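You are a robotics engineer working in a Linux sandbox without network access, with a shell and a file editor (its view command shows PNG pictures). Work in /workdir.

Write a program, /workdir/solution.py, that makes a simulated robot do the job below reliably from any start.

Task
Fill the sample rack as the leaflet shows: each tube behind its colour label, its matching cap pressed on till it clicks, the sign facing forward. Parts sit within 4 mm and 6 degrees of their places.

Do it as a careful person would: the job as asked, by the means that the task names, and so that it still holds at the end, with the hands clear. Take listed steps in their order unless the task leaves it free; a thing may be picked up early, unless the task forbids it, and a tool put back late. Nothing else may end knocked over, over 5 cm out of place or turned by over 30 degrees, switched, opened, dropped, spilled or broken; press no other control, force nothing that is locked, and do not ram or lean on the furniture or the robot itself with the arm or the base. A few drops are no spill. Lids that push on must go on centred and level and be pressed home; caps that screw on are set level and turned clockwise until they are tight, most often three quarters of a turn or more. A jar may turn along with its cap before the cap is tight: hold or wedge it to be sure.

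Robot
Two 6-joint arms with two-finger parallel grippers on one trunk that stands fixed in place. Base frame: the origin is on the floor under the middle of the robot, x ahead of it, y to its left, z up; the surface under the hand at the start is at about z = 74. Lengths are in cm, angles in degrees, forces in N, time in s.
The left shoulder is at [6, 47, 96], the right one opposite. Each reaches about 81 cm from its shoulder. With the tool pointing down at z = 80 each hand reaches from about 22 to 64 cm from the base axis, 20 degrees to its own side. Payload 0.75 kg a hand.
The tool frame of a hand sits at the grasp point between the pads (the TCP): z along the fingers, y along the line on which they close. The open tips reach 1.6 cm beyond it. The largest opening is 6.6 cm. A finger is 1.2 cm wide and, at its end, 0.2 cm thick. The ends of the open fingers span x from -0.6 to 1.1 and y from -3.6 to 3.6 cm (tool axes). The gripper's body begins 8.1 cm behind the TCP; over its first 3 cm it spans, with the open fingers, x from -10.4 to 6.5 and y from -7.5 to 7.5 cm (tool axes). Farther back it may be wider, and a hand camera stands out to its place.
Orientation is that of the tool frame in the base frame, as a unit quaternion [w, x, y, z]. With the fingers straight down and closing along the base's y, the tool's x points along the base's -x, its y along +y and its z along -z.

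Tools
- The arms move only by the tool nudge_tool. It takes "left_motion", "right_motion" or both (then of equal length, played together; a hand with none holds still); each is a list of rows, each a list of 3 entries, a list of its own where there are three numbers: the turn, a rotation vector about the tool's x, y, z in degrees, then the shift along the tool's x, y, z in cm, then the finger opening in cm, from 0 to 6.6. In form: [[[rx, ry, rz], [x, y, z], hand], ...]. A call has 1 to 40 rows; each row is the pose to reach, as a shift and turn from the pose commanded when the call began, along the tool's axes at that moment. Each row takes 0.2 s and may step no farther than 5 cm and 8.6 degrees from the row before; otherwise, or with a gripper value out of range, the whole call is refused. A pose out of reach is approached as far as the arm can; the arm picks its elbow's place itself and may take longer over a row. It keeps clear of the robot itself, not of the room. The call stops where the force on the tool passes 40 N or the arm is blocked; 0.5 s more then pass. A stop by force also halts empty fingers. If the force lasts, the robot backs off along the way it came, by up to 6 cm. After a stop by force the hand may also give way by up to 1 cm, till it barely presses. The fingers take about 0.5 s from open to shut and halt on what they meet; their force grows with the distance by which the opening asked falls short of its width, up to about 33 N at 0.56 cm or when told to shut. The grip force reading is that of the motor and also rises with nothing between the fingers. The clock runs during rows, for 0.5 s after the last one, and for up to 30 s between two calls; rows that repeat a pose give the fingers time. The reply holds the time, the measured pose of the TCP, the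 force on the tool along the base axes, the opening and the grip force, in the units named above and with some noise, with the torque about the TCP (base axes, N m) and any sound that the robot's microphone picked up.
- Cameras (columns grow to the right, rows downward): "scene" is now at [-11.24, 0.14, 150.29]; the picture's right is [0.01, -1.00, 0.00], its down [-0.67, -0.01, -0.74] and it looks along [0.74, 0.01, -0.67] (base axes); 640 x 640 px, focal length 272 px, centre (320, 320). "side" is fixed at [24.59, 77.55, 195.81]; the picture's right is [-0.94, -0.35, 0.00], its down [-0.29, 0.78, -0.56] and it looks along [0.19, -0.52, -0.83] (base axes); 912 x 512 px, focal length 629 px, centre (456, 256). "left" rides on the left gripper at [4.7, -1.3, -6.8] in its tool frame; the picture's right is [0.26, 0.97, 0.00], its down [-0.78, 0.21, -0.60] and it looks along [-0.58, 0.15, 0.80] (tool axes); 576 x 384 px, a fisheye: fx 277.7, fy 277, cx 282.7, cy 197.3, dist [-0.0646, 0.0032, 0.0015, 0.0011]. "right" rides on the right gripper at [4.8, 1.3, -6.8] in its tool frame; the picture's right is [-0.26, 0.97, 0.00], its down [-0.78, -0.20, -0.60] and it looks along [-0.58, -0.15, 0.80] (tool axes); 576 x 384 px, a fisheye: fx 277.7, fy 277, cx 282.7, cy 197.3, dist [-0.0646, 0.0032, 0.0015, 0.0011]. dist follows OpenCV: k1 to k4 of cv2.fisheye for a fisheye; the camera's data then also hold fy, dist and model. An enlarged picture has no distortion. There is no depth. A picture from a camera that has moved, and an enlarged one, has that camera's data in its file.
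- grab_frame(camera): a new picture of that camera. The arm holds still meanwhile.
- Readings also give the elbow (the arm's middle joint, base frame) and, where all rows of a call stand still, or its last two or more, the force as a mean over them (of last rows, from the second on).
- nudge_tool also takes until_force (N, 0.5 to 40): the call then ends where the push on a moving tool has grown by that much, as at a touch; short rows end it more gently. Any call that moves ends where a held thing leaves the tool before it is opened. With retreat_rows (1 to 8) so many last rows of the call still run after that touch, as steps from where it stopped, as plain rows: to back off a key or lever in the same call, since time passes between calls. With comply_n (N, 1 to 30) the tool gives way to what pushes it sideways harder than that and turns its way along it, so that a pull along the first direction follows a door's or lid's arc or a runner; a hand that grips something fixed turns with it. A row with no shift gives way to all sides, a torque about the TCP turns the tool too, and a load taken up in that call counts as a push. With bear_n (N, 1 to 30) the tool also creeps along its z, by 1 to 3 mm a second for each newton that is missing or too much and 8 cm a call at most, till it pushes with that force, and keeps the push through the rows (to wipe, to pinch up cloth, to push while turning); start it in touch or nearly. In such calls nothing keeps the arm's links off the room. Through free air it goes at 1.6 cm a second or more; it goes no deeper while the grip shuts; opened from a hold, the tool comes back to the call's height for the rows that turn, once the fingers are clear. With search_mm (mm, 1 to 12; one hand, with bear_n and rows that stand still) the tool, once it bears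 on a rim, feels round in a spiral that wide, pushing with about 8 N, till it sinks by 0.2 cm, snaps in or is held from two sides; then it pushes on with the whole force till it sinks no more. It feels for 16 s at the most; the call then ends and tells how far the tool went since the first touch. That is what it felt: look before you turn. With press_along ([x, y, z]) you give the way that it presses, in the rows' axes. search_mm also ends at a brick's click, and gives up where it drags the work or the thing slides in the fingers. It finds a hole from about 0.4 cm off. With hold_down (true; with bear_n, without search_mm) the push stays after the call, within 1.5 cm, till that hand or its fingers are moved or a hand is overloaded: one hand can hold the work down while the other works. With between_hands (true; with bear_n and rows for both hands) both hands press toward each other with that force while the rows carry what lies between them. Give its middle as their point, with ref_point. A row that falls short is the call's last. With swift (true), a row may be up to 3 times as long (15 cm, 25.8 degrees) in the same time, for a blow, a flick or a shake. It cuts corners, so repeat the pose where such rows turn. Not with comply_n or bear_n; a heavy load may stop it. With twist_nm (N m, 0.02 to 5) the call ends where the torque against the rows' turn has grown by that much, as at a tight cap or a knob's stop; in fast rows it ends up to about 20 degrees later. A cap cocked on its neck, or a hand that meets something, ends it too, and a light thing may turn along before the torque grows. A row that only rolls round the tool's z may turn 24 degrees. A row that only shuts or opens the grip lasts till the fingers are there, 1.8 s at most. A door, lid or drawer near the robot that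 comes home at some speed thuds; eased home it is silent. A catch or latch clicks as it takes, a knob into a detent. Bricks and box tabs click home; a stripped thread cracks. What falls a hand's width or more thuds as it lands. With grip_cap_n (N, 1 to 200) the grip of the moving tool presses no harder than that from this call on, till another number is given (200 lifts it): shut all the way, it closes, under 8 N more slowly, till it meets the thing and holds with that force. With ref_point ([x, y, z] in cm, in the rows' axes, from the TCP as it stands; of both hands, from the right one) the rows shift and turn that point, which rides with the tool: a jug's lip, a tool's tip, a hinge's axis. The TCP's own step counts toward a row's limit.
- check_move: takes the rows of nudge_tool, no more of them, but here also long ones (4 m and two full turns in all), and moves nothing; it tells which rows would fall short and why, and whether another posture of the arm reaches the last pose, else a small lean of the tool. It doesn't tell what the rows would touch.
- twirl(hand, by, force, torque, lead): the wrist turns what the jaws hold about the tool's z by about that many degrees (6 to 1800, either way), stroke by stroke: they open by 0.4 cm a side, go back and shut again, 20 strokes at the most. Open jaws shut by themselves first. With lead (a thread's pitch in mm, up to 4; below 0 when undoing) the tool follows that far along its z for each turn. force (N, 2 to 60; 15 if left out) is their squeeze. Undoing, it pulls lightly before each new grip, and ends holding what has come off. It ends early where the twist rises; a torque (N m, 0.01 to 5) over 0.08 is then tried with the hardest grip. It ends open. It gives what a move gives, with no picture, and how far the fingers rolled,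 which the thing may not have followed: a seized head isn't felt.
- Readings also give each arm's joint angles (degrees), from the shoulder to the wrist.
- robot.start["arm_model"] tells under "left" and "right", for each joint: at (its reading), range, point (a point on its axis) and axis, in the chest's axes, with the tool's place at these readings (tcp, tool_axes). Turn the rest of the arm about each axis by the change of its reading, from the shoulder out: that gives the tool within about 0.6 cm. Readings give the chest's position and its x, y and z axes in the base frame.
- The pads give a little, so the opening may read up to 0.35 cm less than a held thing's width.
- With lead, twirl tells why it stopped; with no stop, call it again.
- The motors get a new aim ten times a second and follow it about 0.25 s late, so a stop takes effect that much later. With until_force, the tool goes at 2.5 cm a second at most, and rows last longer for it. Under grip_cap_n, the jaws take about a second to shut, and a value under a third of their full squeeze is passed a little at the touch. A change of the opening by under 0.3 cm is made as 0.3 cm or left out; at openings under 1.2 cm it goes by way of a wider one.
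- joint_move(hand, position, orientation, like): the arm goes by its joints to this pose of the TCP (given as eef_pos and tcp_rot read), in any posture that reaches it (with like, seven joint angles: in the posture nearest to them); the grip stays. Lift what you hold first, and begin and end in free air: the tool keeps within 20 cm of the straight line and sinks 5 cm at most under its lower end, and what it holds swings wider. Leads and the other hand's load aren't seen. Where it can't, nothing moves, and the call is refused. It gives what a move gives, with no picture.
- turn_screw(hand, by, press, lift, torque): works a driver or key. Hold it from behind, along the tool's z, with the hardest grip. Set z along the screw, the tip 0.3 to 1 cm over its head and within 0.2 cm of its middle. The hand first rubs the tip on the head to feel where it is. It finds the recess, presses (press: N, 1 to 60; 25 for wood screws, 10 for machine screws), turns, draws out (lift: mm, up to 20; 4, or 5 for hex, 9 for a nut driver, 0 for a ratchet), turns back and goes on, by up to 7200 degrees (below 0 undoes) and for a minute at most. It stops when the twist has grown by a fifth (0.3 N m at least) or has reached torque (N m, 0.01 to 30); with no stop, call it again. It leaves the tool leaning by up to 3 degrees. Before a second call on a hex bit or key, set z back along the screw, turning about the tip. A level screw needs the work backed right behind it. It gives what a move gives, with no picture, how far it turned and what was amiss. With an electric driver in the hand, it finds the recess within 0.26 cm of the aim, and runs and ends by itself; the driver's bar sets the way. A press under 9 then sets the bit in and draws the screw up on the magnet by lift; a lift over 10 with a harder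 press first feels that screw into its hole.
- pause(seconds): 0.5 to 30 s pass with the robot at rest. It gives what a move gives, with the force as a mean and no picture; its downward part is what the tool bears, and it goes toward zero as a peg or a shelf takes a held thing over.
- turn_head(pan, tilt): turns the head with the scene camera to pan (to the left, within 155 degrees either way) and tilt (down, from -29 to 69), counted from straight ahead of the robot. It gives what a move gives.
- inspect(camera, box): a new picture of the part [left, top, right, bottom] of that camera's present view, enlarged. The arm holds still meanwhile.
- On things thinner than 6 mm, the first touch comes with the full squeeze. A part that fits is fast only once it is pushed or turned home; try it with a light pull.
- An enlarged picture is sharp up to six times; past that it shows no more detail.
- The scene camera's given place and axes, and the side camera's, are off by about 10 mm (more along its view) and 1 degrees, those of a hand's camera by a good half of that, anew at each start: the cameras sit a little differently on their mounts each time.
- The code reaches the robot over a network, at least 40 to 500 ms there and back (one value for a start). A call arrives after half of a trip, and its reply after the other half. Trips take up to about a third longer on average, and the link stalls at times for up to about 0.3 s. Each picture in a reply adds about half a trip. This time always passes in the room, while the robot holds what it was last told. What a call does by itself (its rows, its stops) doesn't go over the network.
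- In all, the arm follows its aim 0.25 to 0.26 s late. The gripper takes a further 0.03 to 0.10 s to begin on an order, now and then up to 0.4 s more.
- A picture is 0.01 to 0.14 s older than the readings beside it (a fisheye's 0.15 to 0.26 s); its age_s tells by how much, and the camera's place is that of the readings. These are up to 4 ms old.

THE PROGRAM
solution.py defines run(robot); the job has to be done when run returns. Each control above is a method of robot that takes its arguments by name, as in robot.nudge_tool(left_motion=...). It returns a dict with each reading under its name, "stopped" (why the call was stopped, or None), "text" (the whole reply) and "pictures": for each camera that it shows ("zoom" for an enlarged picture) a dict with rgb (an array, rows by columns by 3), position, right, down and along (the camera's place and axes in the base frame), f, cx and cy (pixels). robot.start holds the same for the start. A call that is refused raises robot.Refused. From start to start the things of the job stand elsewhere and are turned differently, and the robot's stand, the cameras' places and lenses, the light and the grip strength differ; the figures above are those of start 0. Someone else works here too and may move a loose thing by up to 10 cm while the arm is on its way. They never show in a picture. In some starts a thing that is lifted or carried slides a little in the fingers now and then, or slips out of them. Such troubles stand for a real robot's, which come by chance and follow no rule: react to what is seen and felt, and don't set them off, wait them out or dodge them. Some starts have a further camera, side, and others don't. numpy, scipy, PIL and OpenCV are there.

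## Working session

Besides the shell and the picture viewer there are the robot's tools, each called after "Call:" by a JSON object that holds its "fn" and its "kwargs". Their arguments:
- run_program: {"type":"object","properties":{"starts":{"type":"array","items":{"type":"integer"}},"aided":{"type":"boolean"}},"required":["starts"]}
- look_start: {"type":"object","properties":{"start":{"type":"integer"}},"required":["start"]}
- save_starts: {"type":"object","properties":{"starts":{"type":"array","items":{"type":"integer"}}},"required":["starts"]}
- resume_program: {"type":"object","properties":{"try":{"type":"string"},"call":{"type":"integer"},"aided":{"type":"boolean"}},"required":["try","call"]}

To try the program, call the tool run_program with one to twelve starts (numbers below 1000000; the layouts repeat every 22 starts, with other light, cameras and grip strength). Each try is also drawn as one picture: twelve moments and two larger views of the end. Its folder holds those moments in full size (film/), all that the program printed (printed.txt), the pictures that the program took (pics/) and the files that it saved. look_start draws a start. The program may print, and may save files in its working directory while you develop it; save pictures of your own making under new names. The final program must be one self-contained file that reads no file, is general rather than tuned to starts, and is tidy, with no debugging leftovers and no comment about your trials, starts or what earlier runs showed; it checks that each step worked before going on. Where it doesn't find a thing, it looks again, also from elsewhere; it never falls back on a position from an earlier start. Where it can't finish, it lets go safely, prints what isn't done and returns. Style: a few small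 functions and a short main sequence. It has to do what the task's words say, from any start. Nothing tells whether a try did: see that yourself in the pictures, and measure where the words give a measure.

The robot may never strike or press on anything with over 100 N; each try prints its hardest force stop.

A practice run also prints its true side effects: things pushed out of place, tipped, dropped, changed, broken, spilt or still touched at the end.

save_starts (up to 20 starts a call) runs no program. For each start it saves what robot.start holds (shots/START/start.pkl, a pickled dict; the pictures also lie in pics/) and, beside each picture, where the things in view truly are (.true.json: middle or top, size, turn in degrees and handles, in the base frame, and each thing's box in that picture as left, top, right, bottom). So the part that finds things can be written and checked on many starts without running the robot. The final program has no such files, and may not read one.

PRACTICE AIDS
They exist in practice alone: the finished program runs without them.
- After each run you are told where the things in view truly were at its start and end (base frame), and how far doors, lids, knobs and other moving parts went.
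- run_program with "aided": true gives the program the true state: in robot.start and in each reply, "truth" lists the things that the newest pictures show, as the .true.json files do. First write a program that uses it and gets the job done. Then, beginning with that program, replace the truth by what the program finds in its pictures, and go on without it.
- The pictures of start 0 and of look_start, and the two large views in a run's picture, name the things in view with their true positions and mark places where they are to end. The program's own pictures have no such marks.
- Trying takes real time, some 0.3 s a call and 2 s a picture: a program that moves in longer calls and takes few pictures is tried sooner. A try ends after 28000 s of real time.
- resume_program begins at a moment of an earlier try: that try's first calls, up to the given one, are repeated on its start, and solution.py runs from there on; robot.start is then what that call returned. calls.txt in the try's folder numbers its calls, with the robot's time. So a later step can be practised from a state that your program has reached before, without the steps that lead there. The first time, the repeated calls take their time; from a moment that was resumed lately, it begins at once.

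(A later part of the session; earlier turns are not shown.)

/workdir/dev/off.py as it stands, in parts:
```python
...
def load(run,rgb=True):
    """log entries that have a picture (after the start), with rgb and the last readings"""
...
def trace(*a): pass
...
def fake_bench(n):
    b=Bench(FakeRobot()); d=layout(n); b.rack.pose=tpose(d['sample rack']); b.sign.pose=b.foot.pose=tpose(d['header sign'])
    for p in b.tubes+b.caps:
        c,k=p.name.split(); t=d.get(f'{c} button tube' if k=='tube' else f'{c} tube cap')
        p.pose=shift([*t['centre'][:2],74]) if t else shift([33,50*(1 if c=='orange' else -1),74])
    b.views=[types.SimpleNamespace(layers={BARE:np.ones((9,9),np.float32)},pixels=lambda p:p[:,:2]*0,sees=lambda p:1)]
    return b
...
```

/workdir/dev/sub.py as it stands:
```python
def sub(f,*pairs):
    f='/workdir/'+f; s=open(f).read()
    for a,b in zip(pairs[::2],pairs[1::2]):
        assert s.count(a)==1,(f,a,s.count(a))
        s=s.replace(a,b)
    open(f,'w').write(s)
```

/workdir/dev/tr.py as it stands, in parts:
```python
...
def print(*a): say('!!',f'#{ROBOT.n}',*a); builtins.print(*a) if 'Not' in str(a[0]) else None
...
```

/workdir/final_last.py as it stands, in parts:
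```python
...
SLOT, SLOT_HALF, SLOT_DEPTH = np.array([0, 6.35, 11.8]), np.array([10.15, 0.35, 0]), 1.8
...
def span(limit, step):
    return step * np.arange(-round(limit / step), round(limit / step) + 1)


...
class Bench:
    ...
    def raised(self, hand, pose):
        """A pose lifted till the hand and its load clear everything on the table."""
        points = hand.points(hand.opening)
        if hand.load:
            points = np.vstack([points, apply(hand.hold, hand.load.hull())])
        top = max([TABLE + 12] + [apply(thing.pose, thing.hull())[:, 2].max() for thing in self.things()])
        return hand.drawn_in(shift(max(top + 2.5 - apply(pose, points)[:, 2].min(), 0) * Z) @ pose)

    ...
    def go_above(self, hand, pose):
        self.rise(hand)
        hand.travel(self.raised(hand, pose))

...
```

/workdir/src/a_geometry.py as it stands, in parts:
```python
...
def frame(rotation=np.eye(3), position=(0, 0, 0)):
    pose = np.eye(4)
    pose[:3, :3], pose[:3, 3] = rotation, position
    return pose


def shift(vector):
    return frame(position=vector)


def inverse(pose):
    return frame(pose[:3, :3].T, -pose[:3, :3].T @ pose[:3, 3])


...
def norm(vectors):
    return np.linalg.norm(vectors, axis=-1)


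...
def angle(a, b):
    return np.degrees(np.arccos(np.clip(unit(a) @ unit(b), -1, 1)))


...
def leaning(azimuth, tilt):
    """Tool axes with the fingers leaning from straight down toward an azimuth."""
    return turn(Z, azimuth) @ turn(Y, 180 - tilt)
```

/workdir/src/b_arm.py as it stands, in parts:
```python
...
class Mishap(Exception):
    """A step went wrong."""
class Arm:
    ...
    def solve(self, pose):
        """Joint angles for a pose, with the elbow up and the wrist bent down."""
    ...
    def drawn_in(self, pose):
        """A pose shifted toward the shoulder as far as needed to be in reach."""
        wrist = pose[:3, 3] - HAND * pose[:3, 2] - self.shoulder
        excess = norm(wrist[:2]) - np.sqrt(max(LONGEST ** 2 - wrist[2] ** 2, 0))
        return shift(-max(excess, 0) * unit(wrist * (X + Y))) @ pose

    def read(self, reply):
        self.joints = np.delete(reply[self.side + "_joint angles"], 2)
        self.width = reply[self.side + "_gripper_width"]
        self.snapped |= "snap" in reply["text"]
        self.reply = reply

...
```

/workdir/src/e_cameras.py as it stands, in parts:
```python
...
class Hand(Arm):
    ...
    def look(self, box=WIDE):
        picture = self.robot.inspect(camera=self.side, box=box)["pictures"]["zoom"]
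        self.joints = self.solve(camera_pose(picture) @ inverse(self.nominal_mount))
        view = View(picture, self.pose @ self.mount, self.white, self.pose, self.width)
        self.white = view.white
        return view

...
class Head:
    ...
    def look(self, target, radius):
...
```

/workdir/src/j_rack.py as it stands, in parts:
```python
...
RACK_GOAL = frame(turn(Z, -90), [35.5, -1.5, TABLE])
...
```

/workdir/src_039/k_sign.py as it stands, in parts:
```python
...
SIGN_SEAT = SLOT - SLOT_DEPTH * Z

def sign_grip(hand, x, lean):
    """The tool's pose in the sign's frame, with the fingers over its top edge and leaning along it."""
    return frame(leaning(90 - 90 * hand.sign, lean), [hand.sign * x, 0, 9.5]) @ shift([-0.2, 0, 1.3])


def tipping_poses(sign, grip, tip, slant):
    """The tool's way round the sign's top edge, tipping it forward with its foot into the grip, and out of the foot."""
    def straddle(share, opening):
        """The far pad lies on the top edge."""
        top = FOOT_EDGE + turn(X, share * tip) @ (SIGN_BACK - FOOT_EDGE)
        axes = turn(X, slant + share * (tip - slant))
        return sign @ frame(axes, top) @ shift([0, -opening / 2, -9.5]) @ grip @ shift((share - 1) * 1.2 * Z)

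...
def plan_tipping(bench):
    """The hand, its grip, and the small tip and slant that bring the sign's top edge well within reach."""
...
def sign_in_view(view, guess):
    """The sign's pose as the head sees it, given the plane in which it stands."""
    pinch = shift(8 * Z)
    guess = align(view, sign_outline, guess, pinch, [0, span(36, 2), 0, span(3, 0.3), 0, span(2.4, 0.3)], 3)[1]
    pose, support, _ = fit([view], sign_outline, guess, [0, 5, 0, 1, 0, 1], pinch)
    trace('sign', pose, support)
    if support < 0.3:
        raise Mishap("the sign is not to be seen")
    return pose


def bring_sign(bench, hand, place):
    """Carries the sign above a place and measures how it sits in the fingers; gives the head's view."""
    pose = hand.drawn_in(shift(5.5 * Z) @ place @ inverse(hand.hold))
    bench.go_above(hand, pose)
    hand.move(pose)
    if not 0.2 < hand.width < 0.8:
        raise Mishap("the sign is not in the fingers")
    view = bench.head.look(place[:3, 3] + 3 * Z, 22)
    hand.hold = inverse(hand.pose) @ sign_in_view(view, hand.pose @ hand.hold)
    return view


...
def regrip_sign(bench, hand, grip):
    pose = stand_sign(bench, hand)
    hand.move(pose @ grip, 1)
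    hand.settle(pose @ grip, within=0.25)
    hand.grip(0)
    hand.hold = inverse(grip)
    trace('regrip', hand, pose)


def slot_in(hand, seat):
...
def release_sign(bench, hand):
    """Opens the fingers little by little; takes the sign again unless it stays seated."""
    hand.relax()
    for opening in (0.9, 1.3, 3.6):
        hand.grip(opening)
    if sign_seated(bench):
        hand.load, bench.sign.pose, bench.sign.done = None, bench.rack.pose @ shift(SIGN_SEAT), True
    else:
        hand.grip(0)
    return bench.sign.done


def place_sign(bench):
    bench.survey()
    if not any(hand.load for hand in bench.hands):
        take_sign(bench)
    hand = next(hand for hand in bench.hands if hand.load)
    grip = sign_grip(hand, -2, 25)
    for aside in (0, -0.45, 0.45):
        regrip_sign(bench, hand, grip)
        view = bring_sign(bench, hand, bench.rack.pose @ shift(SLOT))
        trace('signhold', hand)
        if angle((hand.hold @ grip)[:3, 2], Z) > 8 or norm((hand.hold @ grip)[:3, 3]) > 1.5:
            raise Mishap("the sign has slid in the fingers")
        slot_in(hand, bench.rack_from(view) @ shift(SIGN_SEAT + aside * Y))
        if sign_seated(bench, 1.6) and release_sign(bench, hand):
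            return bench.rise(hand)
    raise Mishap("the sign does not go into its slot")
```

View /workdir/runs/048_start78/film.png

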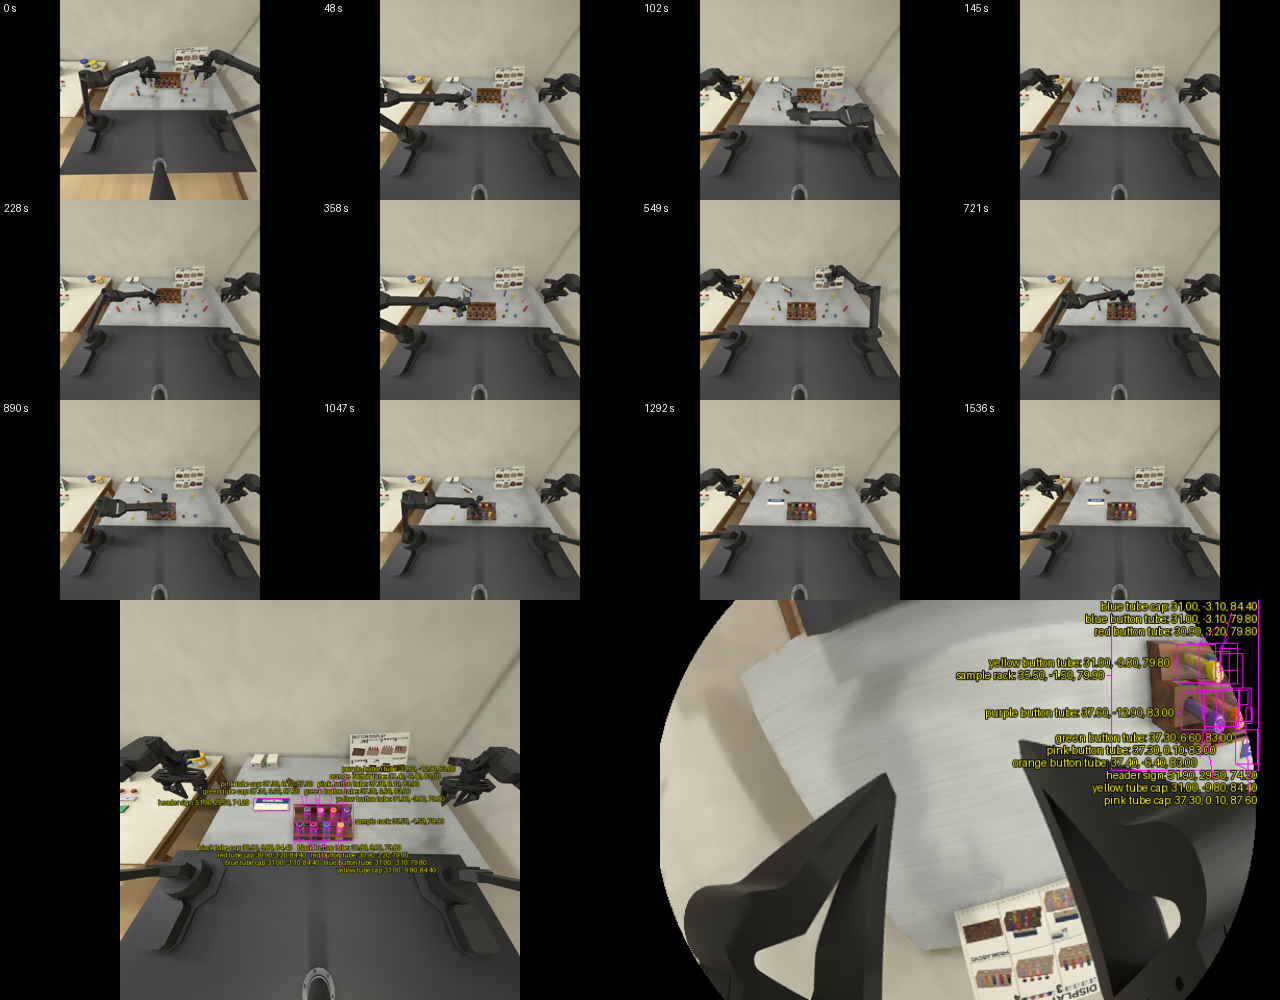

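```bash
cd /workdir && python - <<'EOF'
import pickle
log=pickle.load(open('runs/048_start78/log.pkl','rb'))
for e in log:
    if 703<=e['n']<=714:
        t={x['name']:x for x in e.get('truth',[])}.get('header sign',{})
        print(e['n'],e['call'],e.get('time_s'),e.get('left_eef_pos'),'w',e.get('left_gripper_width'),e.get('left_grip_force'),t.get('centre'),t.get('tilt'),(e.get('stopped') or '')[:90],[l for l in e['text'].split('\n') if 'heard' in l])
log=pickle.load(open('runs/048_start79/log.pkl','rb'))
for e in log:
    if e.get('stopped'): print(79,e['n'],e['stopped'][:200],e['left_ft_force'],e['right_ft_force'],e['left_eef_pos'],e['right_eef_pos'])
EOF
grep -c 'left the tool' runs/*/out.txt | grep -v ':0'; grep -n 'pin\|rack' runs/048_start79/out.txt | sed -n 1,50p | cut -c1-150
```

```text
703 nudge_tool 1199.7 [42.59, 33.06, 83.0] w 0.4 24.7 [42.7, 33.1, 79.7] 0  []
704 nudge_tool 1201.8 [42.58, 33.1, 82.0] w 0.4 25.0 [42.7, 33.2, 78.8] 0  []
705 nudge_tool 1203.0 [42.58, 33.1, 82.02] w 0.4 25.0 [42.7, 33.2, 78.7] 0  []
706 nudge_tool 1204.5 [42.61, 33.12, 82.03] w 1.5 0.0 [43.0, 33.2, 78.8] 4  []
707 nudge_tool 1209.3 [42.73, 35.13, 82.22] w 1.5 0.1 [42.4, 33.2, 78.8] 4  []
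708 nudge_tool 1210.8 [42.71, 35.22, 82.21] w 0.4 25.2 [42.7, 33.2, 78.7] 0  []
709 nudge_tool 1213.3 [42.74, 35.01, 99.27] w 0.4 24.8 [42.7, 34.6, 92.1] 23  []
710 joint_move 1214.3 [42.76, 35.12, 99.27] w 0.4 25.3 [42.7, 34.8, 92.1] 23  []
711 nudge_tool 1216.9 [47.01, 19.7, 100.35] w 0.0 19.9 [51.9, 29.5, 74.2] 90 stopped in row 6 (left hand): the held thing left the tool; the commanded pose is now the  ['heard: thud']
712 nudge_tool 1218.0 [47.01, 19.7, 100.35] w 0.0 20.4 [51.9, 29.5, 74.2] 90  []
713 nudge_tool 1219.4 [47.01, 19.69, 100.36] w 0.0 19.7 [51.9, 29.5, 74.2] 90  []
714 joint_move 1220.4 [46.87, 19.71, 100.35] w 0.0 19.9 [51.9, 29.5, 74.2] 90  []
79 109 stopped in row 3 (left hand): the arm was blocked (hand on something outside); the commanded pose is now the measured one [-2.3, 3.4, -0.4] [-0.7, 0.5, 0.8] [36.67, 1.74, 79.17] [27.9, -46.57, 106.22]
79 224 stopped in row 3 (left hand): the force on the tool passed its limit at 40 N (the readings are from after the stop); the commanded pose is now the measured one [1.1, -2.4, 0.1] [1.7, 0.3, 0.5] [30.25, 2.59, 77.53] [27.83, -47.06, 106.02]
runs/015_start7/out.txt:1
runs/035_start34/out.txt:1
runs/048_start78/out.txt:1
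2:#14 track [0.00]
5:#54 == set_up_rack play [0.36 -0.00 -0.25 0.16] [0.26 0.16 -0.34 0.11]
6:#57 survey 3 rack [50.81 -0.58] 155.0 true [50.90 -0.60] 155
7:#59 rack [51.89 -0.60 74.17] yaw 155.1 lean 0.2 sup 0.90
8:#61 rack [51.24 -0.95 74.02] yaw 154.9 lean 0.0 sup 0.00
9:!! #61 the rack is not where it was
10:#66 == set_up_rack play [0.36 -0.00 -0.25 0.16] [0.26 0.16 -0.34 0.11]
11:#68 track [0.04]
13:#70 survey 3 rack [59.60 -0.55] 157.4 true [59.50 -0.60] 157
14:#72 rack [59.26 -0.52 74.11] yaw 157.5 lean 0.4 sup 0.75
16:#74 rack [59.37 -0.72 74.08] yaw 157.8 lean 0.1 sup 0.89
20:#91 survey 3 rack [59.42 -0.56] 157.5 true [59.50 -0.60] 157
21:#93 rack [59.19 -0.50 74.14] yaw 157.6 lean 0.3 sup 0.82
22:#95 rack [59.15 -0.51 74.05] yaw 157.6 lean 0.2 sup 0.92
23:#97 pin l tilt 24 [0.02 0.15 0.06] [-13.3, 10.3, 2.4] [59.5, -0.6, 79.9] 157.0 0 
24:#98 pin l tilt 24 [0.92 0.37 -0.20] [16.9, -11.2, 1.2] [59.5, -0.6, 79.9] 157.0 0 
25:#99 pin l tilt 24 [0.82 0.55 0.22] [12.6, -1.0, 0.0] [58.9, -0.4, 79.9] 159.0 0 
26:#100 pin l tilt 24 [0.57 0.50 0.34] [22.5, -8.3, 1.6] [58.1, -0.4, 79.9] 161.0 0 
27:#101 pin l tilt 24 [0.29 0.30 0.42] [22.3, -6.1, 0.8] [57.3, -0.5, 79.9] 163.0 0 
28:#102 pin l tilt 24 [-0.15 -0.11 0.64] [21.0, -8.1, 2.0] [55.6, -0.6, 79.9] 168.0 0 
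29:#103 pin l tilt 24 [0.24 0.09 0.83] [21.9, -6.0, 4.1] [54.4, -0.6, 79.9] 170.0 0 
30:#104 pin l tilt 24 [0.26 0.04 0.95] [20.7, -6.0, 1.8] [53.0, -0.6, 79.9] 173.0 0 
31:#105 pin l tilt 24 [0.45 0.11 1.06] [20.5, -3.7, 7.2] [51.6, -0.6, 79.9] 176.0 0 
32:#106 pin l tilt 24 [0.51 0.16 1.14] [23.6, -6.6, 0.7] [50.0, -0.5, 79.9] 179.0 0 
33:#107 pin l tilt 24 [0.45 0.19 1.17] [23.1, -3.5, 10.9] [48.2, -0.6, 79.9] -178.0 0 
34:#108 pin l tilt 24 [1.06 0.45 1.26] [21.5, 6.1, 7.7] [47.1, -0.5, 79.9] -176.0 0 
35:#116 track [0.33]
37:#118 survey 3 rack [46.50 -0.38] -175.1 true [46.60 -0.40] -175
38:#120 rack [46.21 -0.34 74.06] yaw -175.2 lean 0.2 sup 0.99
43:#139 survey 3 rack [46.47 -0.38] -175.1 true [46.60 -0.40] -175
44:#141 rack [46.22 -0.35 74.11] yaw -175.2 lean 0.1 sup 0.86
45:#143 rack [46.22 -0.33 74.03] yaw -175.1 lean 0.2 sup 0.80
46:#145 pin l tilt 24 [0.12 0.12 0.22] [-11.2, 10.7, 4.1] [46.6, -0.4, 79.9] -175.0 0 
47:#146 pin l tilt 24 [0.80 -0.28 0.22] [19.3, -16.9, 0.7] [46.5, -0.3, 79.9] -175.0 0 
48:#147 pin l tilt 24 [0.25 0.23 0.38] [19.4, -16.5, -0.3] [45.9, 0.4, 79.9] -172.0 0 
49:#148 pin l tilt 24 [0.27 0.39 0.46] [21.3, -15.5, 0.9] [45.3, 0.8, 79.9] -170.0 0 
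50:#149 pin l tilt 24 [0.36 0.23 0.57] [21.0, -13.1, 1.8] [44.7, 1.1, 79.9] -169.0 0 
51:#150 pin l tilt 24 [0.26 0.17 0.61] [18.7, -10.4, 3.8] [43.4, 1.7, 79.9] -165.0 0 
52:#151 pin l tilt 24 [0.08 -0.09 0.84] [15.6, -5.3, -1.3] [42.1, 2.3, 79.9] -161.0 0 
53:#152 pin l tilt 24 [-0.03 -0.12 0.89] [19.7, -11.9, 2.1] [40.8, 3.0, 79.9] -157.0 0 
54:#153 pin l tilt 24 [-0.11 -0.15 0.93] [16.8, -10.2, 2.6] [40.8, 3.0, 79.9] -157.0 0 
55:#161 survey 3 rack [40.63 3.03] -157.1 true [40.80 3.00] -157
56:#163 rack [40.46 3.10 74.05] yaw -157.2 lean 0.3 sup 0.94
57:#165 rack [40.46 3.04 74.03] yaw -157.2 lean 0.5 sup 0.94
58:#168 pin r tilt 16 [0.00 -0.02 0.22] [0.4, 0.1, 3.6] [40.8, 3.0, 79.9] -157.0 0 
59:#169 pin r tilt 16 [-0.51 0.59 -0.22] [4.4, 21.1, 4.0] [40.8, 3.0, 79.9] -157.0 0 
60:#170 pin r tilt 16 [-0.59 0.31 -0.15] [2.1, 20.2, 2.2] [40.8, 2.3, 79.9] -154.0 0 
61:#171 pin r tilt 16 [-0.32 -0.20 -0.15] [-3.1, 15.7, 5.2] [41.1, 1.5, 79.9] -151.0 0 
62:#172 pin r tilt 16 [-0.39 0.15 -0.05] [-5.0, 16.2, 4.2] [41.2, 1.2, 79.9] -149.0 0 
63:#173 pin r tilt 16 [0.50 -0.41 -0.05] [-1.3, 13.9, 4.1] [42.1, -0.2, 79.9] -142.0 0 
```

```bash
cd /workdir && cat > slides.py <<'EOF'
import pickle,glob,sys,numpy as np
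from scipy.spatial.transform import Rotation as Ro
np.set_printoptions(precision=1,suppress=True)
tot=0; runs=0; withs=0; signs=0
for f in sorted(sum([glob.glob(f'runs/{r}_start*/log.pkl') for r in sys.argv[1:]],[])):
    try: log=pickle.load(open(f,'rb'))
    except Exception: continue
    runs+=1; held={}; ev=[]
    for e in log:
        if 'left_eef_pos' not in e: continue
        T={t['name']:t for t in e.get('truth',[])}
        for s in('left','right'):
            p=np.array(e[s+'_eef_pos']); q=e[s+'_tcp_rot']; R=Ro.from_quat([*q[1:],q[0]]).as_matrix(); w=e[s+'_gripper_width']; g=e[s+'_grip_force']
            h=held.get(s)
            if h and 'left the tool' in (e.get('stopped') or '') and s+' hand' in e['stopped']: ev.append(f"#{e['n']} {h['name']} OUT age {e['n']-h['n0']}")
            if g>15 and w>0.2:
                if not h:
                    c=[(np.linalg.norm(np.array(t['centre'])-p),n) for n,t in T.items() if n!='sample rack']
                    if c and min(c)[0]<6 and (('cap' in min(c)[1])==(w>2.8)): h=held[s]=dict(name=min(c)[1],rel=None,n0=e['n'],t0=e['time_s']); tot+=1; signs+='sign' in h['name']
                if h and h['name'] in T:
                    rel=R.T@(np.array(T[h['name']]['centre'])-p)
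                    if h['rel'] is not None and np.linalg.norm(rel-h['rel'])>0.7 and p[2]>92: ev.append(f"#{e['n']} {h['name']} {rel-h['rel']} age {e['n']-h['n0']} dz {p[2]-h['z']:.0f}")
                    h['rel']=rel; h['z']=p[2]
            else: held[s]=None
    if ev: withs+=1; print(f.split('/')[1],'; '.join(ev)[:400])
print(runs,'runs',withs,'with events',tot,'grasps',signs,'of the sign')
EOF
python slides.py 015 029 030 031 032 033 034 035 036 037 038 048 | tail -50
```

```text
029_start23 #114 blue button tube [0.2 0.2 1.4] age 2 dz 14; #117 blue button tube [ 0.6  0.9 -0.2] age 5 dz 0; #321 green button tube [ 0.2 -0.8 -0.3] age 5 dz -0; #352 pink button tube [ 0.4 -0.4  1.1] age 2 dz 16; #382 orange button tube [ 0.2 -1.3 -0.1] age 4 dz -0; #475 pink tube cap [-0.9 -0.5  0.1] age 4 dz 0; #582 black button tube [ 0.2 -1.  -0.2] age 5 dz 0; #609 red button tube [-0.6 -0.2 -0.3] age
029_start25 #567 black tube cap [ 0.2 -0.6  0.4] age 4 dz 0
029_start26 #72 orange button tube [ 0.8 -0.4  0.1] age 5 dz 1; #444 pink button tube [0.2 0.2 0.7] age 2 dz 15; #474 orange button tube [0.6 1.  0.1] age 3 dz 1; #540 green tube cap [ 0.6 -0.4  0.1] age 3 dz 0; #668 black button tube [-0.9  0.5 -0.2] age 4 dz -1; #727 blue button tube [-0.6  0.7 -0.2] age 3 dz 0; #869 blue tube cap [-0.  -0.7  0.1] age 4 dz 0; #905 yellow tube cap [ 0.5  0.5 -0. ] age 4 dz 1
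029_start28 #350 green tube cap [ 0.5 -0.4  0.4] age 3 dz 0; #600 black tube cap [ 0.2 -0.6  0.5] age 3 dz 0
029_start31 #354 green tube cap [-0.7  0.9  0.1] age 4 dz -0; #525 red button tube [0.1 0.8 0.1] age 4 dz 0; #589 yellow button tube [-0.   0.9  0.1] age 5 dz 1; #615 black tube cap [-0.   0.7  0.2] age 4 dz 0
029_start32 #233 green button tube [-0.6  0.9 -0.1] age 4 dz -1; #287 orange button tube [0.5 0.5 0. ] age 2 dz 16; #288 orange button tube [-0.3  0.7 -0. ] age 3 dz 0
030_start27 #226 green button tube [ 0.4 -0.6 -0.2] age 4 dz 0; #338 green tube cap [ 0.6 -0.4  0. ] age 4 dz 0; #470 black button tube [ 0.4 -0.6 -0.1] age 4 dz 0; #526 blue button tube [ 0.6 -0.5 -0.1] age 4 dz 0; #671 yellow tube cap [-0.6 -0.9 -0.1] age 3 dz 0
030_start33 #241 green button tube [ 0.2 -0.9 -0. ] age 4 dz 0; #291 orange button tube [ 0.3 -0.7 -0.3] age 4 dz -0; #377 pink tube cap [-0.6  0.4  0.1] age 2 dz 17; #468 black button tube [-0.1 -1.2 -0.6] age 6 dz -1; #529 blue button tube [ 0.4 -0.8 -0.3] age 4 dz 0; #615 red tube cap [ 0.4 -0.8 -0. ] age 4 dz 0; #683 yellow tube cap [-0.8  0.3  0. ] age 2 dz 17; #684 yellow tube cap [-0.6 -0.6  0.4] age 3
030_start34 #69 orange button tube [-0.4 -0.8  0. ] age 4 dz -0; #255 green button tube [-0.7  0.7  0.1] age 6 dz -0; #283 pink button tube [ 0.5 -0.2  1.5] age 2 dz 16; #286 pink button tube [-0.2  0.7  0. ] age 5 dz 0; #314 orange button tube [ 0.3  1.3 -0.1] age 3 dz 0; #346 orange button tube [-0.7 -1.   0.4] age 35 dz -1
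030_start35 #306 orange button tube [0.6 0.7 0.2] age 3 dz 0
030_start38 #369 purple button tube [ 0.3 -0.1  1.1] age 2 dz 16
030_start39 #270 pink button tube [ 0.9 -1.4  0.3] age 4 dz 1; #298 orange button tube [ 0.5 -0.5 -0.4] age 4 dz -0; #329 purple button tube [ 0.6 -0.9  0.1] age 4 dz 0; #356 green tube cap [0.7 0.2 0.2] age 2 dz 16; #358 green tube cap [ 1.  -0.6 -0.3] age 4 dz -0; #362 green tube cap [ 0.4 -0.1  0.6] age 8 dz -2; #394 pink tube cap [-0.2 -0.7  0.2] age 4 dz 0; #490 black button tube [ 0.3 -0.7 -0.1] age 6 d
030_start40 #441 purple button tube [ 0.4 -0.6  0.1] age 4 dz 0; #733 black tube cap [ 0.4 -0.8  0.3] age 4 dz 1
030_start41 #351 orange button tube [-0.6 -0.1 -0.5] age 6 dz -1; #580 black button tube [-0.7 -0.1 -0. ] age 4 dz -0; #690 black tube cap [0.6 0.4 0.1] age 4 dz 0; #784 yellow tube cap [0.1 0.4 0.7] age 4 dz 0
030_start43 #286 pink button tube [-0.3 -0.8  0.4] age 4 dz -1; #375 green tube cap [ 0.8 -1.   0.3] age 3 dz 1; #536 red button tube [-0.2 -0.6  0.3] age 4 dz -1; #598 yellow button tube [ 0.1 -0.7  0.1] age 4 dz -0; #626 black tube cap [ 0.5 -1.1  0.6] age 4 dz 1; #696 blue tube cap [-0.1 -0.9  0.3] age 4 dz -0
031_start34 #13 orange button tube [ 0.3  1.4 -0.1] age 3 dz 0
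032_start34 #13 orange button tube [ 0.3  1.4 -0. ] age 3 dz 0; #286 orange button tube OUT age 1
033_start34 #14 orange button tube [0.7 0.1 1.3] age 2 dz 16; #15 orange button tube [0.3 1.4 0. ] age 3 dz -1
034_start34 #14 orange button tube [0.5 1.3 0. ] age 3 dz 1
036_start27 #221 green button tube [ 0.5 -0.6 -0.3] age 4 dz 0; #451 black button tube [ 0.6 -0.6 -0.1] age 4 dz 0; #507 blue button tube [ 0.6 -0.4 -0.1] age 5 dz 0; #597 red tube cap [ 0.4 -0.8 -0.2] age 3 dz 0; #659 yellow tube cap [-0.5 -0.8 -0. ] age 3 dz -0; #701 header sign [-0.7 -0.3  0. ] age 2 dz -0
036_start34 #70 orange button tube [-0.4 -0.9  0. ] age 4 dz -0; #259 green button tube [-0.6  0.7  0. ] age 5 dz -0; #330 orange button tube [0.4 1.3 0. ] age 4 dz 0; #432 pink tube cap [ 0.5  0.7 -0.2] age 4 dz 0; #536 black button tube [-0.8  0.6  0. ] age 4 dz 0; #596 blue button tube [-1.3  0.6  0. ] age 4 dz -1; #689 red tube cap [ 0.   0.7 -0.1] age 4 dz 0; #761 yellow tube cap [0.5 1.2 0.3] age 3 dz 1
036_start37 #564 red button tube [-0.2  0.8 -0.1] age 3 dz 0
036_start44 #315 green button tube [-0.1  1.   0.3] age 4 dz 1; #372 orange button tube [ 0.7 -0.6  0.1] age 2 dz 16; #373 orange button tube [-0.2  0.6  0.4] age 3 dz 0; #442 green tube cap [ 0.4 -0.4  0.4] age 4 dz 1; #488 pink tube cap [0.8 0.8 0.1] age 4 dz 1; #492 pink tube cap [0.5 0.1 0.7] age 8 dz -2; #587 black button tube [ 0.   1.2 -0. ] age 4 dz 0; #654 blue button tube [-0.1  1.5  0.5] age 3 dz 0
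036_start45 #112 blue button tube [ 0.5  0.8 -0.1] age 4 dz 0; #317 green button tube [ 0.2 -0.9 -0.3] age 6 dz -0; #369 orange button tube [ 0.2 -1.3 -0.1] age 3 dz 0; #428 green tube cap [-0.3 -0.7 -0.2] age 4 dz -0; #465 pink tube cap [-0.2 -1.1  0. ] age 3 dz 0; #551 black button tube [ 0.3 -1.  -0.2] age 4 dz 0; #607 blue button tube [-0.1 -1.6 -0. ] age 3 dz 0; #705 red tube cap [ 0.7 -0.9 -0.1] age 3 d
036_start48 #71 orange button tube [ 0.9 -0.4  0.1] age 4 dz 0; #499 green tube cap [-0.2  0.8 -0.2] age 3 dz 0; #625 black button tube [-0.8  0.6 -0.1] age 4 dz -0; #678 blue button tube [-0.7  0.1 -0.2] age 3 dz -0; #739 black tube cap [ 0.2 -0.8  0.4] age 3 dz 0; #867 header sign [ 0.6  0.5 -0.4] age 4 dz -1
036_start49 #249 green button tube [ 0.6 -0.7 -0.2] age 4 dz -0; #491 black button tube [ 0.4 -0.6 -0.2] age 4 dz -0; #550 blue button tube [ 0.5 -0.5 -0.1] age 4 dz 0; #701 yellow tube cap [-0.5 -0.9 -0.1] age 4 dz 0; #750 header sign [-0.6 -0.4 -0. ] age 3 dz -0
036_start50 #365 green tube cap [ 0.5 -0.5  0.5] age 4 dz 0; #605 black tube cap [ 0.3 -0.6  0.5] age 3 dz 0
037_start48 #72 orange button tube [ 0.9 -0.3  0.1] age 4 dz 0; #669 black button tube [-0.6  0.7 -0.2] age 4 dz -0; #758 blue button tube [-0.8  0.7 -0.1] age 4 dz -0; #816 black tube cap [ 0.2 -0.8  0.3] age 3 dz 0; #882 blue tube cap [ 0.3 -0.8  0.2] age 3 dz 0; #950 header sign [ 0.7  0.7 -0.4] age 4 dz -0
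037_start51 #633 blue tube cap [0.6 0.2 0.8] age 4 dz 0; #711 header sign [ 2.  -0.3  2.2] age 1 dz 17; #724 header sign [-0.7 -0.4  0.2] age 14 dz -2; #753 header sign [ 0.4 -0.7  1.1] age 43 dz 7; #757 header sign [-0.5  1.1 -0.4] age 47 dz -7
037_start53 #365 green tube cap [-0.7  0.9  0.1] age 3 dz -0; #543 red button tube [0.  0.7 0. ] age 5 dz -1; #611 yellow button tube [0.  0.8 0.1] age 5 dz 0; #773 header sign [ 0.6  0.2 -0.3] age 5 dz 1
037_start54 #270 green button tube [-0.6  0.8 -0.1] age 6 dz 0; #331 orange button tube [ 0.8 -0.  -0.1] age 3 dz 0; #394 green tube cap [-0.1  0.6 -0.4] age 4 dz -1; #433 pink tube cap [ 0.1  0.7 -0.1] age 4 dz -0; #529 black button tube [-0.6  1.1 -0.1] age 4 dz -0; #590 blue button tube [-0.9  0.8 -0.2] age 4 dz 0; #703 red tube cap [-0.6  0.8 -0.1] age 3 dz 0; #764 yellow tube cap [0.7 0.3 0.1] age 2 dz 1
037_start55 #244 green button tube [ 0.2 -0.9 -0.1] age 4 dz 0; #305 orange button tube [ 0.3 -0.7 -0.2] age 4 dz 0; #394 pink tube cap [-0.7  0.4  0.1] age 2 dz 17; #488 black button tube [-0.2 -1.2 -0.7] age 6 dz -1; #543 blue button tube [ 0.3 -0.9 -0.2] age 3 dz 0; #629 red tube cap [ 0.3 -0.7  0. ] age 3 dz -0; #686 yellow tube cap [-0.8  0.2  0.1] age 2 dz 17; #688 yellow tube cap [-0.4 -0.7  0.3] age 4
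037_start56 #133 orange button tube [-0.2 -0.9 -0.1] age 4 dz -0; #321 green button tube [-0.7  0.8  0. ] age 4 dz -0; #380 orange button tube [ 0.2  0.8 -0. ] age 3 dz 0; #496 pink tube cap [ 0.3  1.  -0. ] age 4 dz 0; #592 black button tube [-0.6  0.6  0.1] age 4 dz -0; #646 blue button tube [-1.2  0.6  0. ] age 4 dz -1; #698 black tube cap [-0.3  0.5 -0.4] age 4 dz -1; #752 red tube cap [0.1 1.1 0.2] age 4
037_start57 #91 orange button tube [-0.5 -0.5  0.1] age 4 dz 0; #301 orange button tube [0.6 0.7 0.3] age 3 dz 1; #699 yellow tube cap [ 0.6  0.5 -0. ] age 4 dz 0
038_start51 #274 purple button tube [0.8 0.3 1.6] age 2 dz 16; #707 header sign [-0.4 -0.1  0.7] age 5 dz 1
038_start55 #257 green button tube [ 0.3 -1.  -0. ] age 4 dz 0; #317 orange button tube [ 0.3 -0.8 -0.3] age 6 dz 0; #505 black button tube [-0.2 -1.2 -0.7] age 6 dz -1; #571 blue button tube [ 0.5 -0.8 -0.3] age 4 dz 0; #662 red tube cap [ 0.4 -0.7  0.1] age 3 dz 0; #720 yellow tube cap [-0.7  0.2  0.1] age 2 dz 16; #722 yellow tube cap [-0.5 -0.5  0.4] age 4 dz 0; #768 header sign [-1.2 -0.1 -0. ] age 2 dz 
038_start59 #424 green tube cap [-0.5  0.7  0. ] age 4 dz 0; #678 black tube cap [-0.1  0.8 -0.2] age 4 dz 0
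038_start61 #238 green button tube [ 0.3 -0.7 -0.4] age 4 dz -0; #268 pink button tube [ 0.5 -1.3  0.2] age 3 dz 1; #298 orange button tube [ 0.6 -0.5 -0.3] age 4 dz -0; #330 purple button tube [ 0.4 -0.8 -0.1] age 4 dz 0; #356 green tube cap [0.7 0.3 0.3] age 2 dz 16; #357 green tube cap [ 0.8 -0.8 -0.3] age 3 dz 0; #390 pink tube cap [-0.2 -0.7  0.2] age 3 dz 0; #507 red button tube [ 0.4 -1.   0.1] age 4 d
038_start62 #93 orange button tube [-0.8  0.4  0.1] age 4 dz 0; #412 purple button tube [ 0.3 -0.7  0.2] age 4 dz 0; #584 red button tube [ 0.2 -1.   0.2] age 3 dz 0; #676 black tube cap [ 0.4 -0.8  0.3] age 4 dz 1
038_start63 #345 orange button tube [-0.6 -0.1 -0.5] age 6 dz -1
038_start65 #250 green button tube [0.4 0.1 1.2] age 2 dz 14; #285 pink button tube [-0.4 -0.9  0.4] age 4 dz 0; #385 green tube cap [ 0.7 -0.7  0.2] age 4 dz 0; #627 yellow button tube [ 0.  -0.7  0.2] age 4 dz 0; #654 black tube cap [ 0.6 -1.1  0.5] age 3 dz 0; #717 blue tube cap [-0.1 -0.9  0.2] age 4 dz 0
038_start66 #334 green button tube [-0.   1.   0.3] age 4 dz 0; #391 orange button tube [ 0.5 -0.8  0.1] age 2 dz 16; #508 pink tube cap [ 0.7 -0.6  0.1] age 2 dz 17; #509 pink tube cap [ 0.7 -0.1 -0.2] age 3 dz -0; #513 pink tube cap [0.4 0.2 0.7] age 7 dz -3; #611 black button tube [0.1 1.2 0.1] age 4 dz 0; #668 blue button tube [-0.4  1.3  0.3] age 4 dz 1; #771 red tube cap [ 0.5  0.9 -0.1] age 4 dz 1; #83
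048_start70 #72 orange button tube [ 0.9 -0.3  0.1] age 4 dz 1; #672 black button tube [-0.8  0.6 -0.1] age 4 dz 0; #744 blue button tube [-0.7  0.5 -0.2] age 5 dz -0; #808 black tube cap [ 0.2 -0.8  0.3] age 5 dz 0; #948 header sign [ 0.7  0.6 -0.4] age 4 dz -0
048_start77 #293 green button tube [ 0.2 -0.9 -0.1] age 4 dz -0; #351 orange button tube [ 0.3 -0.7 -0.3] age 4 dz 0; #536 black button tube [-0.1 -1.2 -0.6] age 6 dz -1; #598 blue button tube [ 0.3 -0.8 -0.3] age 4 dz 0; #683 red tube cap [ 0.4 -0.8  0.1] age 3 dz 0; #743 yellow tube cap [-0.8  0.2  0. ] age 2 dz 17; #745 yellow tube cap [-0.6 -0.7  0.4] age 4 dz 0; #789 header sign [-1.1 -0.  -0. ] age 3 dz
048_start78 #250 green button tube [-0.7  0.8  0. ] age 4 dz -0; #303 orange button tube [ 0.5  0.9 -0.1] age 3 dz 0; #387 pink tube cap [ 0.6  0.6 -0.2] age 4 dz 0; #473 black button tube [-0.8  0.6  0.1] age 4 dz 0; #526 blue button tube [-1.3  0.6  0.2] age 4 dz -1; #610 red tube cap [-0.1  0.7 -0. ] age 4 dz 0; #665 yellow tube cap [0.4 1.2 0.4] age 3 dz 1; #700 header sign [ 0.3  0.6 -0.4] age 4 dz 0; #7
048_start79 #80 orange button tube [-0.4 -0.5  0.1] age 4 dz 0; #344 orange button tube [0.5 0.9 0. ] age 3 dz 0; #728 yellow tube cap [ 0.6  0.6 -0. ] age 3 dz 0
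048_start81 #540 red button tube [-0.1  0.8 -0.2] age 3 dz -0
63 runs 47 with events 1225 grasps 110 of the sign
```

```bash
cd /workdir && for r in 015_start7 032_start34 035_start34; do echo == $r; grep -n -B4 -A8 'left the tool' runs/$r/out.txt | cut -c1-170 | head -16; done; python - <<'EOF'
import pickle
log=pickle.load(open('runs/032_start34/log.pkl','rb'))
for e in log:
    if 283<=e['n']<=290:
        t={x['name']:x for x in e.get('truth',[])}.get('orange button tube',{})
        print(e['n'],e['call'],e.get('time_s'),e.get('left_eef_pos'),'w',e.get('left_gripper_width'),e.get('left_grip_force'),t.get('centre'),t.get('tilt'),(e.get('stopped') or '')[:90],[l for l in e['text'].split('\n') if 'heard' in l])
EOF
grep -n 'signhold\|slid\|regrip\|stood' runs/037_start51/out.txt | cut -c1-140
```

```text
== 015_start7
10-#14 25.6 grip l [76.85 27.88 84.11]  u [-0.03 -0.48 -0.19  0.4   0.21 -0.5 ] f [-10.7   0.7   7.5] w 1.68  
11-     ([78.2, 27.3, 79.2], 8, [74.5, 83.9], -112.0)
12-#15 26.9 grip l [76.86 27.81 84.18]  u [-0.02 -0.43 -0.5  -1.18  0.33  0.86] f [3.1 0.  7.2] w 1.6  
13-     ([78.3, 27.2, 79.2], 8, [74.5, 83.9], -113.0)
14:#18 29.1 lift l [76.73 27.83 85.27]  u [-0.05 -2.46 -1.02 -0.67  0.38  1.06] f [-7.7  1.   0.8] w 0.0 stopped in row 3 (left hand): the held thing left the tool; the c
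15-     ([78.9, 26.9, 79.2], 0, [74.5, 84.0], -113.0)
16-#19 30.4 lift l [76.72 27.86 85.24]  u [-0.   -3.54 -1.67 -1.87  0.63  2.24] f [11.1 -1.9 -5.9] w 0.0  
17-     ([78.9, 26.9, 79.2], 0, [74.5, 84.0], -113.0)
18-#20 31.8 lift l [76.66 27.92 85.23]  u [-0.04 -4.42 -1.36 -0.88  0.74  1.13] f [-1.4  0.3 -7.1] w 0.0  
19-     ([78.9, 26.9, 79.2], 0, [74.5, 84.0], -113.0)
20-#21 33.4 lift l [76.71 27.89 86.6 ]  u [-0.04 -4.08 -1.44 -0.85  0.73  1.44] f [11.7 -2.4 -7.7] w 0.0  
21-     ([78.9, 26.9, 79.2], 0, [74.5, 84.0], -113.0)
22-#22 35.0 lift l [76.63 27.85 87.18]  u [-0.01 -4.46 -1.31 -0.72  0.34  1.09] f [ 0.1 -0.4 -7.4] w 0.0  
== 032_start34
== 035_start34
49-RES E -7 ok [0.24 0.12] true [0.09 -0.41 3.49] tilt 6 [0.92 2.57] | true [0.25 0.07 0.05] tilt 2 [5.8, -13.5, 17.2]
50-RES E -11 ok [0.24 0.12] true [0.27 -0.31 3.44] tilt 11 [1.00 2.52] | true [0.24 0.08 0.05] tilt 2 [-2.3, 2.6, 11.9]
51-#606 rack [34.92 -1.24 73.91] yaw -89.0 lean 0.2 sup 0.87
52-RES C -7 ok [-0.21 -0.04] true [-0.13 -0.44 3.29] tilt 7 [0.99 2.67] | true [0.06 -0.02 -0.05] tilt 1 [-5.9, 12.5, 10.5]
53:SLIP 626 0.0 stopped in row 8 (left hand): the held thing left the tool; the commanded pose is now the measured one 5.02874438941366 [37.2, -6.5, 83.0]
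54-RES C -7 FAIL [-0.21 -0.04] true [-0.05 -0.52 3.49] tilt 6 [0.02 -0.04 -0.05 -0.05 -0.03 -0.01] | true [-0.30 0.01 2.55] tilt 2 [-8.4, 16.9, 7.5]
55-   again true [-0.03 -0.51 3.35] tilt 13 [0.91 2.51]
56-RES C -11 ok [-0.21 -0.04] true [-0.24 -0.47 3.64] tilt 11 [0.85 2.54] | true [0.02 0.01 0.05] tilt 1 [1.5, -2.0, 13.1]
57-RES E -7 FAIL [-0.21 -0.04] true [-0.11 -0.61 3.59] tilt 7 [0.05 0.01 0.10 -0.06 0.09] | true [0.09 -0.11 2.55] tilt 1 [13.2, -23.4, 3.8]
58-   again true [0.13 -0.52 3.55] tilt 13 [0.83 2.56]
59-RES E -7 ok [-0.21 -0.04] true [-0.50 -0.32 3.08] tilt 6 [-0.02 -0.01 0.49 0.73 2.55] | true [-0.08 -0.01 0.05] tilt 4 [-7.3, 15.9, 10.4]
60-RES E -11 ok [-0.21 -0.04] true [0.04 -0.50 3.44] tilt 10 [0.95 2.58] | true [0.15 0.02 0.05] tilt 1 [-6.0, 12.3, 9.8]
61-#742 rack [35.05 -1.10 73.90] yaw -88.8 lean 0.1 sup 0.89
283 nudge_tool 874.2 [36.66, -7.54, 86.38] w 3.43 0.0 [37.1, -6.6, 83.0] 0  []
284 nudge_tool 875.4 [36.76, -7.49, 86.35] w 3.43 0.1 [37.1, -6.6, 83.0] 0  []
285 nudge_tool 876.8 [36.85, -7.43, 86.41] w 2.55 24.2 [37.3, -6.4, 83.0] 1  []
286 nudge_tool 879.5 [36.82, -7.32, 91.35] w 0.0 16.8 [37.2, -6.5, 83.0] 0 stopped in row 8 (left hand): the held thing left the tool; the commanded pose is now the  []
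287 joint_move 880.3 [36.82, -7.31, 91.33] w 0.0 17.1 [37.2, -6.5, 83.0] 0  []
288 nudge_tool 881.8 [35.77, -8.37, 91.14] w 0.0 16.5 [37.2, -6.5, 83.0] 0  []
289 nudge_tool 883.2 [35.84, -8.56, 89.68] w 0.0 16.5 [37.2, -6.6, 83.0] 1  []
290 nudge_tool 884.4 [35.74, -8.6, 89.98] w 0.0 16.2 [37.2, -6.5, 83.0] 0  []
295:#706 stood [0.08 0.04 0.10] [3.9, -0.2, 13.3] w 0.4 [41.9, 34.0, 78.7] -90.0 0  
296:#710 regrip [0.07 0.06 -0.06] [0.7, -0.2, 7.0] w 0.4 [42.0, 34.0, 78.7] -90.0 1  
300:#716 signhold [0.12 -0.00 10.64] lean 47.0
309:#731 signhold [-2.72 0.00 9.88] lean 44.6
318:#742 signhold [-2.99 -0.00 10.04] lean 43.8
327:#761 stood [0.46 -0.10 0.27] [1.4, 1.8, 10.2] w 0.37 [42.2, 33.9, 78.7] -90.0 0  
328:#765 regrip [0.36 0.05 0.13] [-8.5, 1.0, 1.7] w 0.4 [42.7, 33.8, 78.8] -90.0 0  
332:#770 signhold [-1.38 0.00 7.31] lean 24.8
341:#785 signhold [-1.40 0.00 7.16] lean 24.8
350:#800 signhold [-1.37 0.00 8.31] lean 26.5
```

```bash
cd /workdir && python - <<'EOF'
exec(open('dev/sub.py').read())
sub('src/k_sign.py',
'''def sign_grip(hand, x, lean):
    """The tool's pose in the sign's frame, with the fingers over its top edge and leaning along it."""
    return frame(leaning(90 - 90 * hand.sign, lean), [hand.sign * x, 0, 9.5]) @ shift([-0.2, 0, 1.3])
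''','''def sign_grip(hand, x, lean, depth=2.1):
    """The tool's pose in the sign's frame, with the fingers over its top edge and leaning along it."""
    return frame(leaning(90 - 90 * hand.sign, lean), [hand.sign * x, 0, 9.5]) @ shift([-0.2, 0, depth])
''',
'shift((share - 1) * 1.2 * Z)','shift((share - 1) * 2 * Z)',
'span(3, 0.3), 0, span(2.4, 0.3)], 3)[1]','span(3, 0.3), 0, span(3.9, 0.3)], 3)[1]',
'''    """Carries the sign above a place and measures how it sits in the fingers; gives the head's view."""
    pose = hand.drawn_in(shift(5.5 * Z) @ place @ inverse(hand.hold))
    bench.go_above(hand, pose)
''','''    """Carries the sign high above a place and measures how it sits in the fingers; gives the head's view."""
    pose = bench.raised(hand, place @ inverse(hand.hold))
    bench.go_above(hand, pose)
''',
'''    view = bench.head.look(place[:3, 3] + 3 * Z, 22)
''','''    view = bench.head.look((pose @ hand.hold)[:3, 3] - 2.5 * Z, 22)
''',
'''    hand.hold = inverse(grip)
    trace('regrip', hand, pose)
''','''    hand.hold = inverse(grip)
    trace('regrip', hand, pose)
    return pose
''',
'''    grip = sign_grip(hand, -2, 25)
    for aside in (0, -0.45, 0.45):
        regrip_sign(bench, hand, grip)
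        view = bring_sign(bench, hand, bench.rack.pose @ shift(SLOT))
        trace('signhold', hand)
        if angle((hand.hold @ grip)[:3, 2], Z) > 8 or norm((hand.hold @ grip)[:3, 3]) > 1.5:
            raise Mishap("the sign has slid in the fingers")
''','''    grip = sign_grip(hand, -2.3, 20, 3.1)
    for aside in (0, -0.45, 0.45):
        for place in (regrip_sign(bench, hand, grip), bench.rack.pose @ shift(SLOT)):
            view = bring_sign(bench, hand, place)
            trace('signhold', hand)
            if angle((hand.hold @ grip)[:3, 2], Z) > 8 or norm((hand.hold @ grip)[:3, 3]) > 1.5:
                raise Mishap("the sign has slid in the fingers")
''',
'for opening in (0.9, 1.3, 3.6):','for opening in (0.9, 1.3, 3.2):')
EOF
python - <<'EOF'
exec(open('/workdir/dev/off.py').read())
for n in range(22):
    b=fake_bench(n); b.tubes=b.caps=[]
    try:
        h,g,tip,sl=plan_tipping(b); m=min(map(h.margin,tipping_poses(b.sign.pose,g,tip,sl)))
        print(n,h.side,'x',round(g[0,3],1),'lean',round(angle(g[:3,2],-Z)),tip,sl,'margin',round(m,1),end=' | ')
    except Mishap as e: print(n,e,end=' | ')
h=b.hands[0]
for args in((-2,25,1.3),(-2.3,20,3.1),(-3,20,3.1)):
  for dx in (0,2):
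    P=shift([dx,-dx,0])@RACK_GOAL@shift(SIGN_SEAT)@sign_grip(h,*args)
    print('\n',args,dx,h.solve(P),h.solve(shift(7.1*Z)@P),end='')
EOF
python res.py 048_start78 684
```

```text
0 left x 1.2 lean 30 5 20 margin 12.2 | 1 left x 0.9 lean 20 10 20 margin 11.7 | 2 left x 0.9 lean 20 0 20 margin 20.8 | 3 left x -1.8 lean 30 25 38 margin 11.4 | 4 left x -0.5 lean 20 20 32 margin 10.7 | 5 left x 1.2 lean 30 5 20 margin 12.2 | 6 left x 0.6 lean 10 25 38 margin 10.6 | 7 left x 0.2 lean 0 35 50 margin 4.9 | 8 left x 0.9 lean 20 15 20 margin 9.9 | 9 left x 2.8 lean 10 35 50 margin 4.9 | 10 left x 0.9 lean 20 30 44 margin 11.9 | 11 left x 0.9 lean 20 0 20 margin 13.4 | 12 left x -0.5 lean 20 35 50 margin 9.3 | 13 left x 0.9 lean 20 10 20 margin 14.3 | 14 left x 0.9 lean 20 0 20 margin 16.9 | 15 left x 0.9 lean 20 15 20 margin 14.0 | 16 left x -2.8 lean 0 35 56 margin 4.4 | 17 left x 0.9 lean 20 35 56 margin 4.3 | 18 left x -0.2 lean 10 25 38 margin 11.3 | 19 left x -0.5 lean 20 25 38 margin 9.8 | 20 left x 0.9 lean 20 0 20 margin 16.9 | 21 left x 0.6 lean 10 0 20 margin 10.8 | 
 (-2, 25, 1.3) 0 [ 47.26  38.4   61.79  18.91  62.24 -49.02] [ 47.26  37.12  50.43  17.34  74.25 -44.79]
 (-2, 25, 1.3) 2 [ 47.14  46.02  47.88  18.03  68.24 -46.94] [ 47.14  47.84  30.85  16.84  82.76 -42.25]
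 (-2.3, 20, 3.1) 0 [ 48.57  42.22  56.98  14.32  66.21 -45.55] [ 48.57  41.2   45.23  13.35  78.62 -42.35]
 (-2.3, 20, 3.1) 2 [ 48.39  50.83  40.91  13.7   73.49 -43.81] [ 48.39  58.98  11.22  13.17  94.46 -38.81]
 (-3, 20, 3.1) 0 [ 48.07  40.9   59.39  14.57  65.28 -46.37] [ 48.07  39.52  48.26  13.54  77.42 -43.16]
 (-3, 20, 3.1) 2 [ 47.92  48.96  44.45  13.95  71.98 -44.71] [ 47.92  51.59  25.8   13.26  87.56 -40.89]
```

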